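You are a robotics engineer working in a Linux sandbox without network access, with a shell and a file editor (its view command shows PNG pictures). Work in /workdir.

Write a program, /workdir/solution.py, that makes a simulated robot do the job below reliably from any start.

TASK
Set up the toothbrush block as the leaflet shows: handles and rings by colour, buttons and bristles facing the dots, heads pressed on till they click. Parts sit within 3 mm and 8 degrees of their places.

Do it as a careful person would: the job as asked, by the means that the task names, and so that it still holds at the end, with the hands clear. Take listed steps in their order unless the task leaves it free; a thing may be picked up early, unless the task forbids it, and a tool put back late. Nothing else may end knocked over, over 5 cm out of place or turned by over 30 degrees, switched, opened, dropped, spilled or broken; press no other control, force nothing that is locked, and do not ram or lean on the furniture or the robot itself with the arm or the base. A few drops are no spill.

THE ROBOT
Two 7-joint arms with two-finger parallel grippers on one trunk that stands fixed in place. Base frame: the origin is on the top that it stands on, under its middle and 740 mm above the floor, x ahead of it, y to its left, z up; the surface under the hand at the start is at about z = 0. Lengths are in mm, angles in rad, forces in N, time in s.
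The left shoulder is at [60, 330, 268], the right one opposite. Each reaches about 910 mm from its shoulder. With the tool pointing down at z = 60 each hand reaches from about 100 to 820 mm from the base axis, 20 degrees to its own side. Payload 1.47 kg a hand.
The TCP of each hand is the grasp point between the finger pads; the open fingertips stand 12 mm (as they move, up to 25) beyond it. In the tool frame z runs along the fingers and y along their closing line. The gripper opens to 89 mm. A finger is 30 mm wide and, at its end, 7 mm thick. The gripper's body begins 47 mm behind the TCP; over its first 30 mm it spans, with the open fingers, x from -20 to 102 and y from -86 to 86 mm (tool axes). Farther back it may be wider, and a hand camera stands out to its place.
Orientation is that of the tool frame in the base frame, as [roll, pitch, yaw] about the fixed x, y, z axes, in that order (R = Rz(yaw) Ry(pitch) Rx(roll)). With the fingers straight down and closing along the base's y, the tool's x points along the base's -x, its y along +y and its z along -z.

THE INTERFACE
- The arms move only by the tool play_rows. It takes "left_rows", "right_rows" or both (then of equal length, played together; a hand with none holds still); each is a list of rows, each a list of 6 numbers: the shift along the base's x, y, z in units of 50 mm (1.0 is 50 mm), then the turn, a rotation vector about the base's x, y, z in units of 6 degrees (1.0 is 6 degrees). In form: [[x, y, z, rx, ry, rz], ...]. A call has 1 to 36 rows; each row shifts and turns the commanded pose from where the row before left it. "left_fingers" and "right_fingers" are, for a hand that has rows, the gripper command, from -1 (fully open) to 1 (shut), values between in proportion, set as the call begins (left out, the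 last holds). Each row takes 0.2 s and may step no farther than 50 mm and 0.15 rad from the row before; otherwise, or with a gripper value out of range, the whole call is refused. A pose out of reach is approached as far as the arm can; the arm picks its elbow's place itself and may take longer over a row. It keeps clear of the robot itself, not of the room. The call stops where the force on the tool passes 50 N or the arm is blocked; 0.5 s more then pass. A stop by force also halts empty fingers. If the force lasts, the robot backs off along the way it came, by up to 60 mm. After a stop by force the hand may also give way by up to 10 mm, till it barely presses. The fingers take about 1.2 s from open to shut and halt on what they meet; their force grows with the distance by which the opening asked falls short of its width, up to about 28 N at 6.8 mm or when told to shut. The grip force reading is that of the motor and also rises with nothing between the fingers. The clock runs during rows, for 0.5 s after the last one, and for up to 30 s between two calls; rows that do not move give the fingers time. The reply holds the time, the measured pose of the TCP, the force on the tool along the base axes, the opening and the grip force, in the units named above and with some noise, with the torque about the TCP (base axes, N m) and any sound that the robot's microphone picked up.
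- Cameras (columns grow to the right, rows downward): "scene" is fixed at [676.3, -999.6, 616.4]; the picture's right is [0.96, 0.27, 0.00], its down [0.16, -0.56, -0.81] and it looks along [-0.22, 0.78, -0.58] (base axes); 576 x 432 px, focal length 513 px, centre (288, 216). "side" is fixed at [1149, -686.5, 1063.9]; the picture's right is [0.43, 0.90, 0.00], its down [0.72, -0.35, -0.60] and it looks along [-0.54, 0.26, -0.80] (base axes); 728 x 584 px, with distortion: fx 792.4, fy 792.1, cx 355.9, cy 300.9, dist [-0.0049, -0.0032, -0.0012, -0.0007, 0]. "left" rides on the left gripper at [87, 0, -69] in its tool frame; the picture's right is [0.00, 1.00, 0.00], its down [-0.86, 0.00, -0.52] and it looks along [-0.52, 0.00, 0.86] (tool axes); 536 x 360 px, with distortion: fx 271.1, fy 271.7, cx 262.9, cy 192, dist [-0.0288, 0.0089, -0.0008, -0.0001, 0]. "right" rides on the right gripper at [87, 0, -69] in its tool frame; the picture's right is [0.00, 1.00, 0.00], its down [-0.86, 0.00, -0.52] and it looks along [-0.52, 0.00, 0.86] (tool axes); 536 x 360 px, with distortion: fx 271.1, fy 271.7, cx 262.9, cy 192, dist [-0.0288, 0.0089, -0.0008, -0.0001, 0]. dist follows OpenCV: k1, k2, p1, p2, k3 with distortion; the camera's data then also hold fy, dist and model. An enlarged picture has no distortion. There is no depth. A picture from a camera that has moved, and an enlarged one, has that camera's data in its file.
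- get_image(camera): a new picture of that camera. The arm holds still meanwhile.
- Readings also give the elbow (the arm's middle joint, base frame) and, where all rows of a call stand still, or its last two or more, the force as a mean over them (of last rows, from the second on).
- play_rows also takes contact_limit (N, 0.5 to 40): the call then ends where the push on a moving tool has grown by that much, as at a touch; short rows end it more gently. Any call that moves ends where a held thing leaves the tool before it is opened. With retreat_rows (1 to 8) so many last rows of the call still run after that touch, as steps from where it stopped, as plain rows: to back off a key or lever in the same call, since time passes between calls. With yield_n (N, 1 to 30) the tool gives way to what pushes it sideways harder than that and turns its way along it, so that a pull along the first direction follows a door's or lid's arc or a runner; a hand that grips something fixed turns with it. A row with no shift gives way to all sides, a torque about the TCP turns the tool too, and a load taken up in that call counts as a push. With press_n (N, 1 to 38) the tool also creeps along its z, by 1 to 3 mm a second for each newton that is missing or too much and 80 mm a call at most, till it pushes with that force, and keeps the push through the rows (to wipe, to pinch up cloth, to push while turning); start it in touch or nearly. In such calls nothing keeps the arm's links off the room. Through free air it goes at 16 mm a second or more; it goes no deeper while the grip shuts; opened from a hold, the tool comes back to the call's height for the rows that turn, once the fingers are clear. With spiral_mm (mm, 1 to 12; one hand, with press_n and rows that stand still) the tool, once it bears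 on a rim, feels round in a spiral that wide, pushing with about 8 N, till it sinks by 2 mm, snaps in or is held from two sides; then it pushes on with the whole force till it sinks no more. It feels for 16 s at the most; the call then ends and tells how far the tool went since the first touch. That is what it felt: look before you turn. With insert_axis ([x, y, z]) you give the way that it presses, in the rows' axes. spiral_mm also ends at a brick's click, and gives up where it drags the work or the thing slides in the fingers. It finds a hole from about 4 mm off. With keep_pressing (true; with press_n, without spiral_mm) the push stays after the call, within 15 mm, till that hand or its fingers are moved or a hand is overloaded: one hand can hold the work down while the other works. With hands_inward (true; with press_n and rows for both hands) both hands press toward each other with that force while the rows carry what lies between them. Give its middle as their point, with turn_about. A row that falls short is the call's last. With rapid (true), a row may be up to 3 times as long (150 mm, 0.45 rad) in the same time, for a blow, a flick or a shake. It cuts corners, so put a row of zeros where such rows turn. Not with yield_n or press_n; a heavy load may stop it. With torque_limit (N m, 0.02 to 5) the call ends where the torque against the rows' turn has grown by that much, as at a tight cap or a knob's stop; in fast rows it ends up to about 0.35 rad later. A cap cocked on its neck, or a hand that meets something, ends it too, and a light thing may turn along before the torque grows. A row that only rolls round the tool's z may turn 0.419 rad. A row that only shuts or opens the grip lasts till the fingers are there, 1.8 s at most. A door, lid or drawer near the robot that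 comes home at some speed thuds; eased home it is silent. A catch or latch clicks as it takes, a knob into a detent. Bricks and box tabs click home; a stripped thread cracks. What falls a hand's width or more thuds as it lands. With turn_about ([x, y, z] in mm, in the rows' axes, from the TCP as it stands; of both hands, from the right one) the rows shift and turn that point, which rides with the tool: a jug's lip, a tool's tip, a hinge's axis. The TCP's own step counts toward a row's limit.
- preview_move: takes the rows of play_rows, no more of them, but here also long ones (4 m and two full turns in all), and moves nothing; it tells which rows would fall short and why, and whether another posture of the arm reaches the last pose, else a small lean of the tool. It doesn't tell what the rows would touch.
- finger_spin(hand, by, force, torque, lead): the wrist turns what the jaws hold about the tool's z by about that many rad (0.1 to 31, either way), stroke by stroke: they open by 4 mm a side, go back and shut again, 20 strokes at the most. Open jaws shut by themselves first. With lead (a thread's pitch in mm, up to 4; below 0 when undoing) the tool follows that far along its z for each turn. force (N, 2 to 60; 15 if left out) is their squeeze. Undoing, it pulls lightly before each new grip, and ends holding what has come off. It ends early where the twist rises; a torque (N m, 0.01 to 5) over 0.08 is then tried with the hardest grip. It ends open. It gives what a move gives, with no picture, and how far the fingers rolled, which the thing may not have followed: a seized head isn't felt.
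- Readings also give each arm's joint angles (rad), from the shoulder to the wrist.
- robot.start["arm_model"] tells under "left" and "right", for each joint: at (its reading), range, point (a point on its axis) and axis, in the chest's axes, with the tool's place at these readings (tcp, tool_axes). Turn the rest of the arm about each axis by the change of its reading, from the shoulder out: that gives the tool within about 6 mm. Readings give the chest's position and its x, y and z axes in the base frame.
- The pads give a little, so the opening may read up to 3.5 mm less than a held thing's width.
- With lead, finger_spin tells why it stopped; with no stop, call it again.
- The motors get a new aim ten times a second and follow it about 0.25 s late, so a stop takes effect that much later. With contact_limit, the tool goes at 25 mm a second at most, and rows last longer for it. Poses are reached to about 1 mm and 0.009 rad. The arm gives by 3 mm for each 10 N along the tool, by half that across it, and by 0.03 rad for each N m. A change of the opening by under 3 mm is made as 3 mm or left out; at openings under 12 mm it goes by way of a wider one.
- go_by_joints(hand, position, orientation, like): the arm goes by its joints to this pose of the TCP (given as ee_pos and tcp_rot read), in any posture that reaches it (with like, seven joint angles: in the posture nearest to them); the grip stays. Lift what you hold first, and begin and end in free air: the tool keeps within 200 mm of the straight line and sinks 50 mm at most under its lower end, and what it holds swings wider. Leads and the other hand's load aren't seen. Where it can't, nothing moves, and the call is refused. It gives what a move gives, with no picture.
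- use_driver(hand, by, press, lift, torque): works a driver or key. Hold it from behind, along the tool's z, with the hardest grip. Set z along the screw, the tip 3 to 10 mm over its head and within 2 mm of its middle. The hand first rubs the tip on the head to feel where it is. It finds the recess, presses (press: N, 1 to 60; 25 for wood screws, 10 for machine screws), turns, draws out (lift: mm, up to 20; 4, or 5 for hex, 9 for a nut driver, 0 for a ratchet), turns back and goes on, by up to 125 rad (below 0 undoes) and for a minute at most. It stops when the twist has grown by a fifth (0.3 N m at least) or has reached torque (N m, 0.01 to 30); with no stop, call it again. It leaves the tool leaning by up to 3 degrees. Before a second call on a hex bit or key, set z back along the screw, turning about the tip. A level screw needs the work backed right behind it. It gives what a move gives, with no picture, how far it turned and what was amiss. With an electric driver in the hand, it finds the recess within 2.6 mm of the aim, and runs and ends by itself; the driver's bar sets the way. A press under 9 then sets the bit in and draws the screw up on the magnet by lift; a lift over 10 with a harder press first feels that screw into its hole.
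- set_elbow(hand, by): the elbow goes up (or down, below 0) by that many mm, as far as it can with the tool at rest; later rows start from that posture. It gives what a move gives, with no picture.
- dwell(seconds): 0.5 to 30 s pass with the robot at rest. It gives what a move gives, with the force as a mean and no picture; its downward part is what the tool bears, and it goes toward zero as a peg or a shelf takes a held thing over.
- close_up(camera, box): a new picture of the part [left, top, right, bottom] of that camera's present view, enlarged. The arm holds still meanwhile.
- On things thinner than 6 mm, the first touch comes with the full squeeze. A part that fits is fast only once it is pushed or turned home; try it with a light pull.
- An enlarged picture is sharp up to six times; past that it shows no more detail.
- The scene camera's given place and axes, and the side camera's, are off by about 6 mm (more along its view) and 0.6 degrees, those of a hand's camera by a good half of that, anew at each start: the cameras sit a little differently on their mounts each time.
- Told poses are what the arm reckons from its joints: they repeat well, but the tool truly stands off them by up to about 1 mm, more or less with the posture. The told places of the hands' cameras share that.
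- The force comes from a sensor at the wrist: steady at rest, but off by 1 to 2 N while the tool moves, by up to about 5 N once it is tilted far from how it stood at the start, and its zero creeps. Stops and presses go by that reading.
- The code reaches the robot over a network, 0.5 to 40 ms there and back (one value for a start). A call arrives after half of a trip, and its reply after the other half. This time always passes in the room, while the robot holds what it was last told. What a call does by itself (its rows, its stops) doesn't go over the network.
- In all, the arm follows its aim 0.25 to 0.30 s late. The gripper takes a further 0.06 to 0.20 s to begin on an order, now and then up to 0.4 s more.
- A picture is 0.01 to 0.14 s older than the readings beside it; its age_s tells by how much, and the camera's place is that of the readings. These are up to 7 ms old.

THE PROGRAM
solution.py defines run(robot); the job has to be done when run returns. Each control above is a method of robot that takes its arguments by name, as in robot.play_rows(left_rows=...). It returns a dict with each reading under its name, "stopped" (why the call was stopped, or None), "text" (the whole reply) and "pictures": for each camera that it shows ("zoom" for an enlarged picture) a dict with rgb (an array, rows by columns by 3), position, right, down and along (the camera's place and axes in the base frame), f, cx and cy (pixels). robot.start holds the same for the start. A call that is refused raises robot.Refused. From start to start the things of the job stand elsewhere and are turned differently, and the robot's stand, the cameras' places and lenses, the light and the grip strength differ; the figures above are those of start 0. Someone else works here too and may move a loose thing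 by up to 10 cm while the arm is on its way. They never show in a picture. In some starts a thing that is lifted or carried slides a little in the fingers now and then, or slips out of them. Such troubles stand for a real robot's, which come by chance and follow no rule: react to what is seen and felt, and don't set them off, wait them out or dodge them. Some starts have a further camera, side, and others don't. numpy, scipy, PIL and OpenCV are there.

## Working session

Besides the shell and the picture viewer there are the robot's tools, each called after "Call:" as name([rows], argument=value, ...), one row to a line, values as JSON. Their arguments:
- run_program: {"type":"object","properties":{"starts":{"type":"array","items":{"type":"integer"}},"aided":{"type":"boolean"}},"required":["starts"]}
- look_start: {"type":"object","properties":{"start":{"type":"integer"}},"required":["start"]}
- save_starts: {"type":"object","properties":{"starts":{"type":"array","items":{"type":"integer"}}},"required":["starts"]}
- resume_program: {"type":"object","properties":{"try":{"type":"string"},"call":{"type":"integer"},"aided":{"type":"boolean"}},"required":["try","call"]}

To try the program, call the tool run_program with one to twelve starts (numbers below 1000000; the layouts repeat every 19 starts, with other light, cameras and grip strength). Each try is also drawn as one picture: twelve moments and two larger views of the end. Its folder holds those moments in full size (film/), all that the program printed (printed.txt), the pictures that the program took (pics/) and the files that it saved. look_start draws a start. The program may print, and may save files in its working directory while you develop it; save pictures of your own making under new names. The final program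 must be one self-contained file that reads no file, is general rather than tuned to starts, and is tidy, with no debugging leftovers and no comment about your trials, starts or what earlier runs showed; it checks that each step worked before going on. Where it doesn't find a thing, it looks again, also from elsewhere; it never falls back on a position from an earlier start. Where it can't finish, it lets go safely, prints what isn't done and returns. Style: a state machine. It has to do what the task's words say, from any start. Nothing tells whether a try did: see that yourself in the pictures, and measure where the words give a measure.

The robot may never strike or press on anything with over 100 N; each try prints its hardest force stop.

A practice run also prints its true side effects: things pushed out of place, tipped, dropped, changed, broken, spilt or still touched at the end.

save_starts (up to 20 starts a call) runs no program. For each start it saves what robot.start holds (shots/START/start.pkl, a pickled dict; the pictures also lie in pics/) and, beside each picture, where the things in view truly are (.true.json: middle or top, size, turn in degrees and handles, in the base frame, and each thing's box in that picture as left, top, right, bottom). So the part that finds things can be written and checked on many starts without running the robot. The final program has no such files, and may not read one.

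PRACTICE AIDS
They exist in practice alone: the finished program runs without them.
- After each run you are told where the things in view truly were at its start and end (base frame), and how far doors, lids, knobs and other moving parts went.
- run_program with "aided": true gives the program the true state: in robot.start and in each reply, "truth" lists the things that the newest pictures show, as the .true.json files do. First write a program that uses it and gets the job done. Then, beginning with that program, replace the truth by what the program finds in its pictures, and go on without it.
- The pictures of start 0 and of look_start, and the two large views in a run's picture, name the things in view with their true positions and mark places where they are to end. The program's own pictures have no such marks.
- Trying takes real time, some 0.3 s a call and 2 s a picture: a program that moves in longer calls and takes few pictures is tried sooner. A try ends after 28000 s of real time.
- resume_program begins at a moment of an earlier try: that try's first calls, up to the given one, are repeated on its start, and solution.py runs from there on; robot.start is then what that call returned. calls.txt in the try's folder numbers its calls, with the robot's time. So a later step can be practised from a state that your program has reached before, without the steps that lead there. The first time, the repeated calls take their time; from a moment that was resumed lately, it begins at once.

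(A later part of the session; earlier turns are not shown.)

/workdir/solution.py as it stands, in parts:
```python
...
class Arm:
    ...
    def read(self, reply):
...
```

View /workdir/pics/m.png

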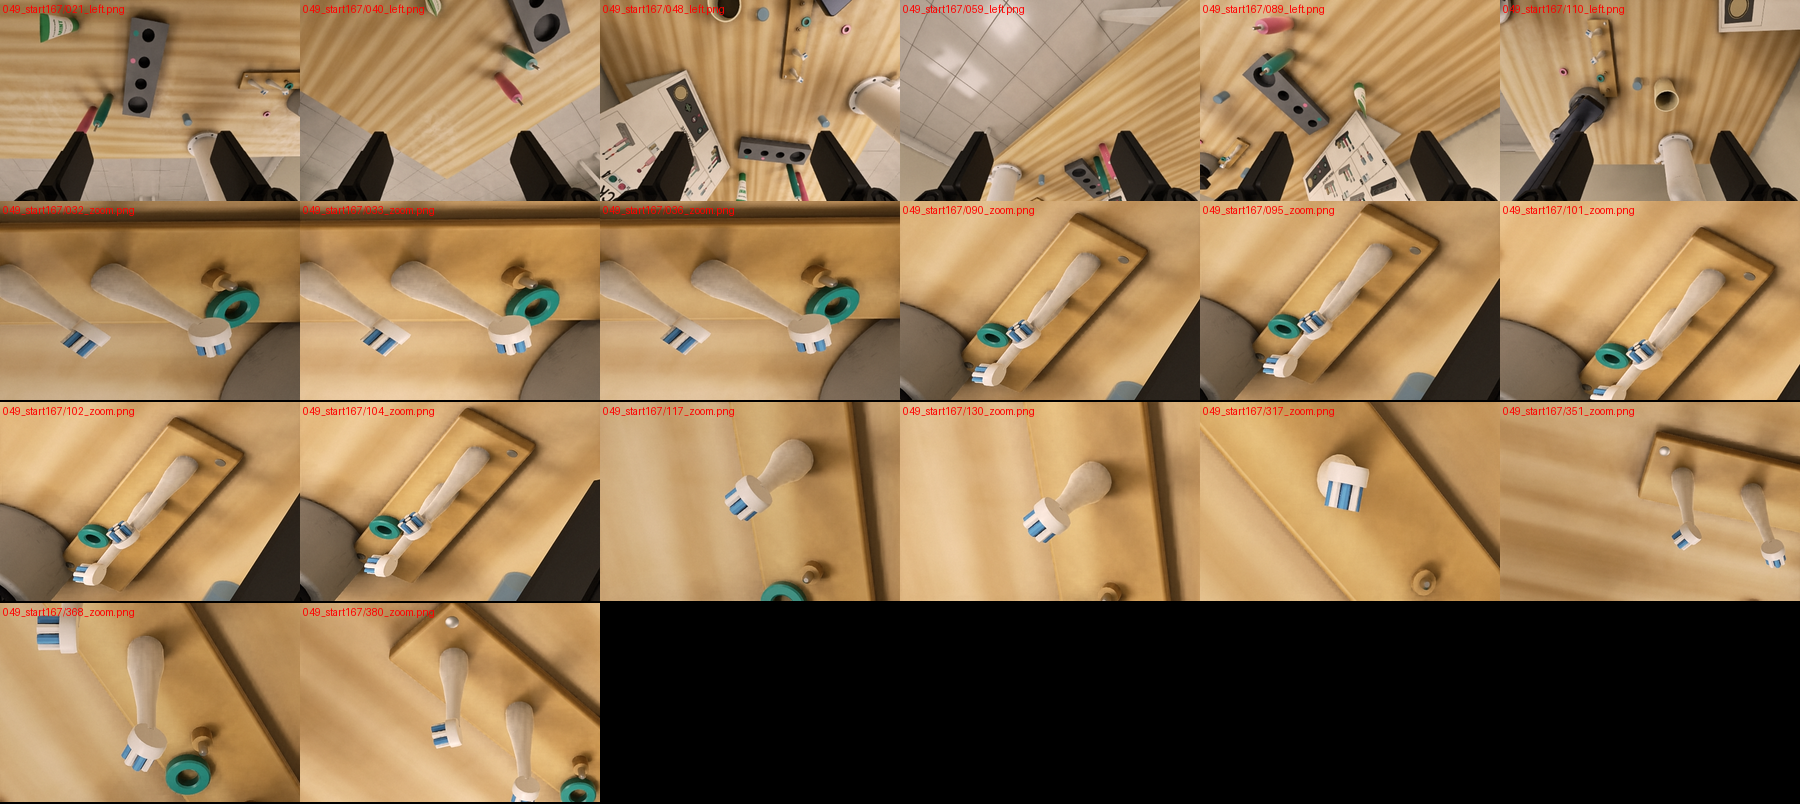

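```bash
cd /workdir && cmp solution.py solution_049.py && echo same && wc -l solution.py && python3 -c "import ast;ast.parse(open('solution.py').read());print('parses')" && grep -nE "open\(|pickle|truth|imwrite|\.save\(|np\.load|start [0-9]|trial|debug" solution.py | head; grep -nE "^import|^from" solution.py; awk 'length>120' solution.py | wc -l; ls
```

```text
same
2051 solution.py
parses
6:import enum
7:import functools
8:import itertools
9:import time
10:from dataclasses import dataclass, replace
12:import cv2
13:import numpy as np
14:from scipy.linalg import block_diag
15:from scipy.optimize import least_squares
16:from scipy.sparse.csgraph import dijkstra
17:from scipy.spatial.transform import Rotation
0
build.sh
cases
cat3.py
dev.py
dg.py
e.py
ed.py
mkcases.py
mont.py
o27.pkl
o34.pkl
o38.pkl
o41.pkl
o43.pkl
ok.py
pics
pr.sh
rect.py
replay.py
ring7.npy
runs
s1.txt
s2.txt
sb.sh
seq.py
shots
sim.py
solution.py
solution_034.py
solution_046.py
solution_048.py
solution_049.py
src
src_016
src_023
src_025
src_029
src_030
src_033
src_034
src_042
src_046
src_048
src_049
start0
stress.py
t1.py
t10.py
t11.py
t12.py
t13.py
t14.py
t2.py
t20.py
t21.py
t22.py
t23.py
t24.py
t25.py
t26.py
t27.py
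t28.py
t29.py
t3.py
t30.py
t31.py
t32.py
t33.py
t34.py
t35.py
t36.py
t37.py
t38.py
t39.py
t4.py
t40.py
t41.py
t42.py
t43.py
t44.py
t45.py
t46.py
t47.py
t48.py
t49.py
t5.py
t50.py
t51.py
t52.py
t53.py
t54.py
t55.py
t56.py
t57.py
t58.py
t59.py
t6.py
t60.py
t61.py
t62.py
t63.py
t64.py
t65.py
t66.py
t67.py
t7.py
t70.py
t71.py
t72.py
t73.py
t74.py
t75.py
t76.py
t8.py
t9.py
tab.py
truth.py
unused.py
x_cfg.py
x_dev.py
x_drop.py
x_exp.py
x_flip.py
x_glare.py
x_move.py
x_survey.py
xbase.py
```

```bash
cd /workdir && ls -d */ | head -50; d=$(ls -d */049* 2>/dev/null); echo $d; for x in $d; do echo "== $x"; cat $x/printed.txt 2>/dev/null | cut -c1-200 | tail -25; done
```

```text
cases/
pics/
runs/
shots/
src/
src_016/
src_023/
src_025/
src_029/
src_030/
src_033/
src_034/
src_042/
src_046/
src_048/
src_049/
start0/
runs/049_start166 runs/049_start167 runs/049_start168 runs/049_start169 runs/049_start170 runs/049_start171 runs/049_start172 runs/049_start173 runs/049_start174 runs/049_start175 runs/049_start176 runs/049_start177
== runs/049_start166
MEASURE: the pink brush's cover is not where it was expected
The block is set up.
== runs/049_start167
SURVEY: not found: pink brush's head
PICK: the pink ring is not where it was expected
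PLACE: the teal brush's cover is not where it was expected
PLACE: the pink brush's cover is not where it was expected
PICK: the tube is not where it was expected
PICK: the beaker is not where it was expected
The block is set up.
== runs/049_start168
PICK: the beaker is not where it was expected
The block is set up.
== runs/049_start169
MEASURE: the pink brush's cover is not where it was expected
The block is set up.
== runs/049_start170
PICK: the beaker is not where it was expected
PLACE: the beaker does not go into its seat
PICK: the beaker is not where it was expected
PLACE: the beaker does not go into its seat
PLACE: the beaker does not go into its seat
PLACE: the beaker is not where it was expected
The block is set up.
== runs/049_start171
PICK: the pink ring is not where it was expected
PICK: the beaker is not where it was expected
The block is set up.
== runs/049_start172
PICK: the teal ring is not where it was expected
The block is set up.
== runs/049_start173
PICK: the pink handle is not where it was expected
The block is set up.
== runs/049_start174
PICK: the teal brush's cover is not where it was expected
The block is set up.
== runs/049_start175
The block is set up.
== runs/049_start176
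The block is set up.
== runs/049_start177
The block is set up.
```

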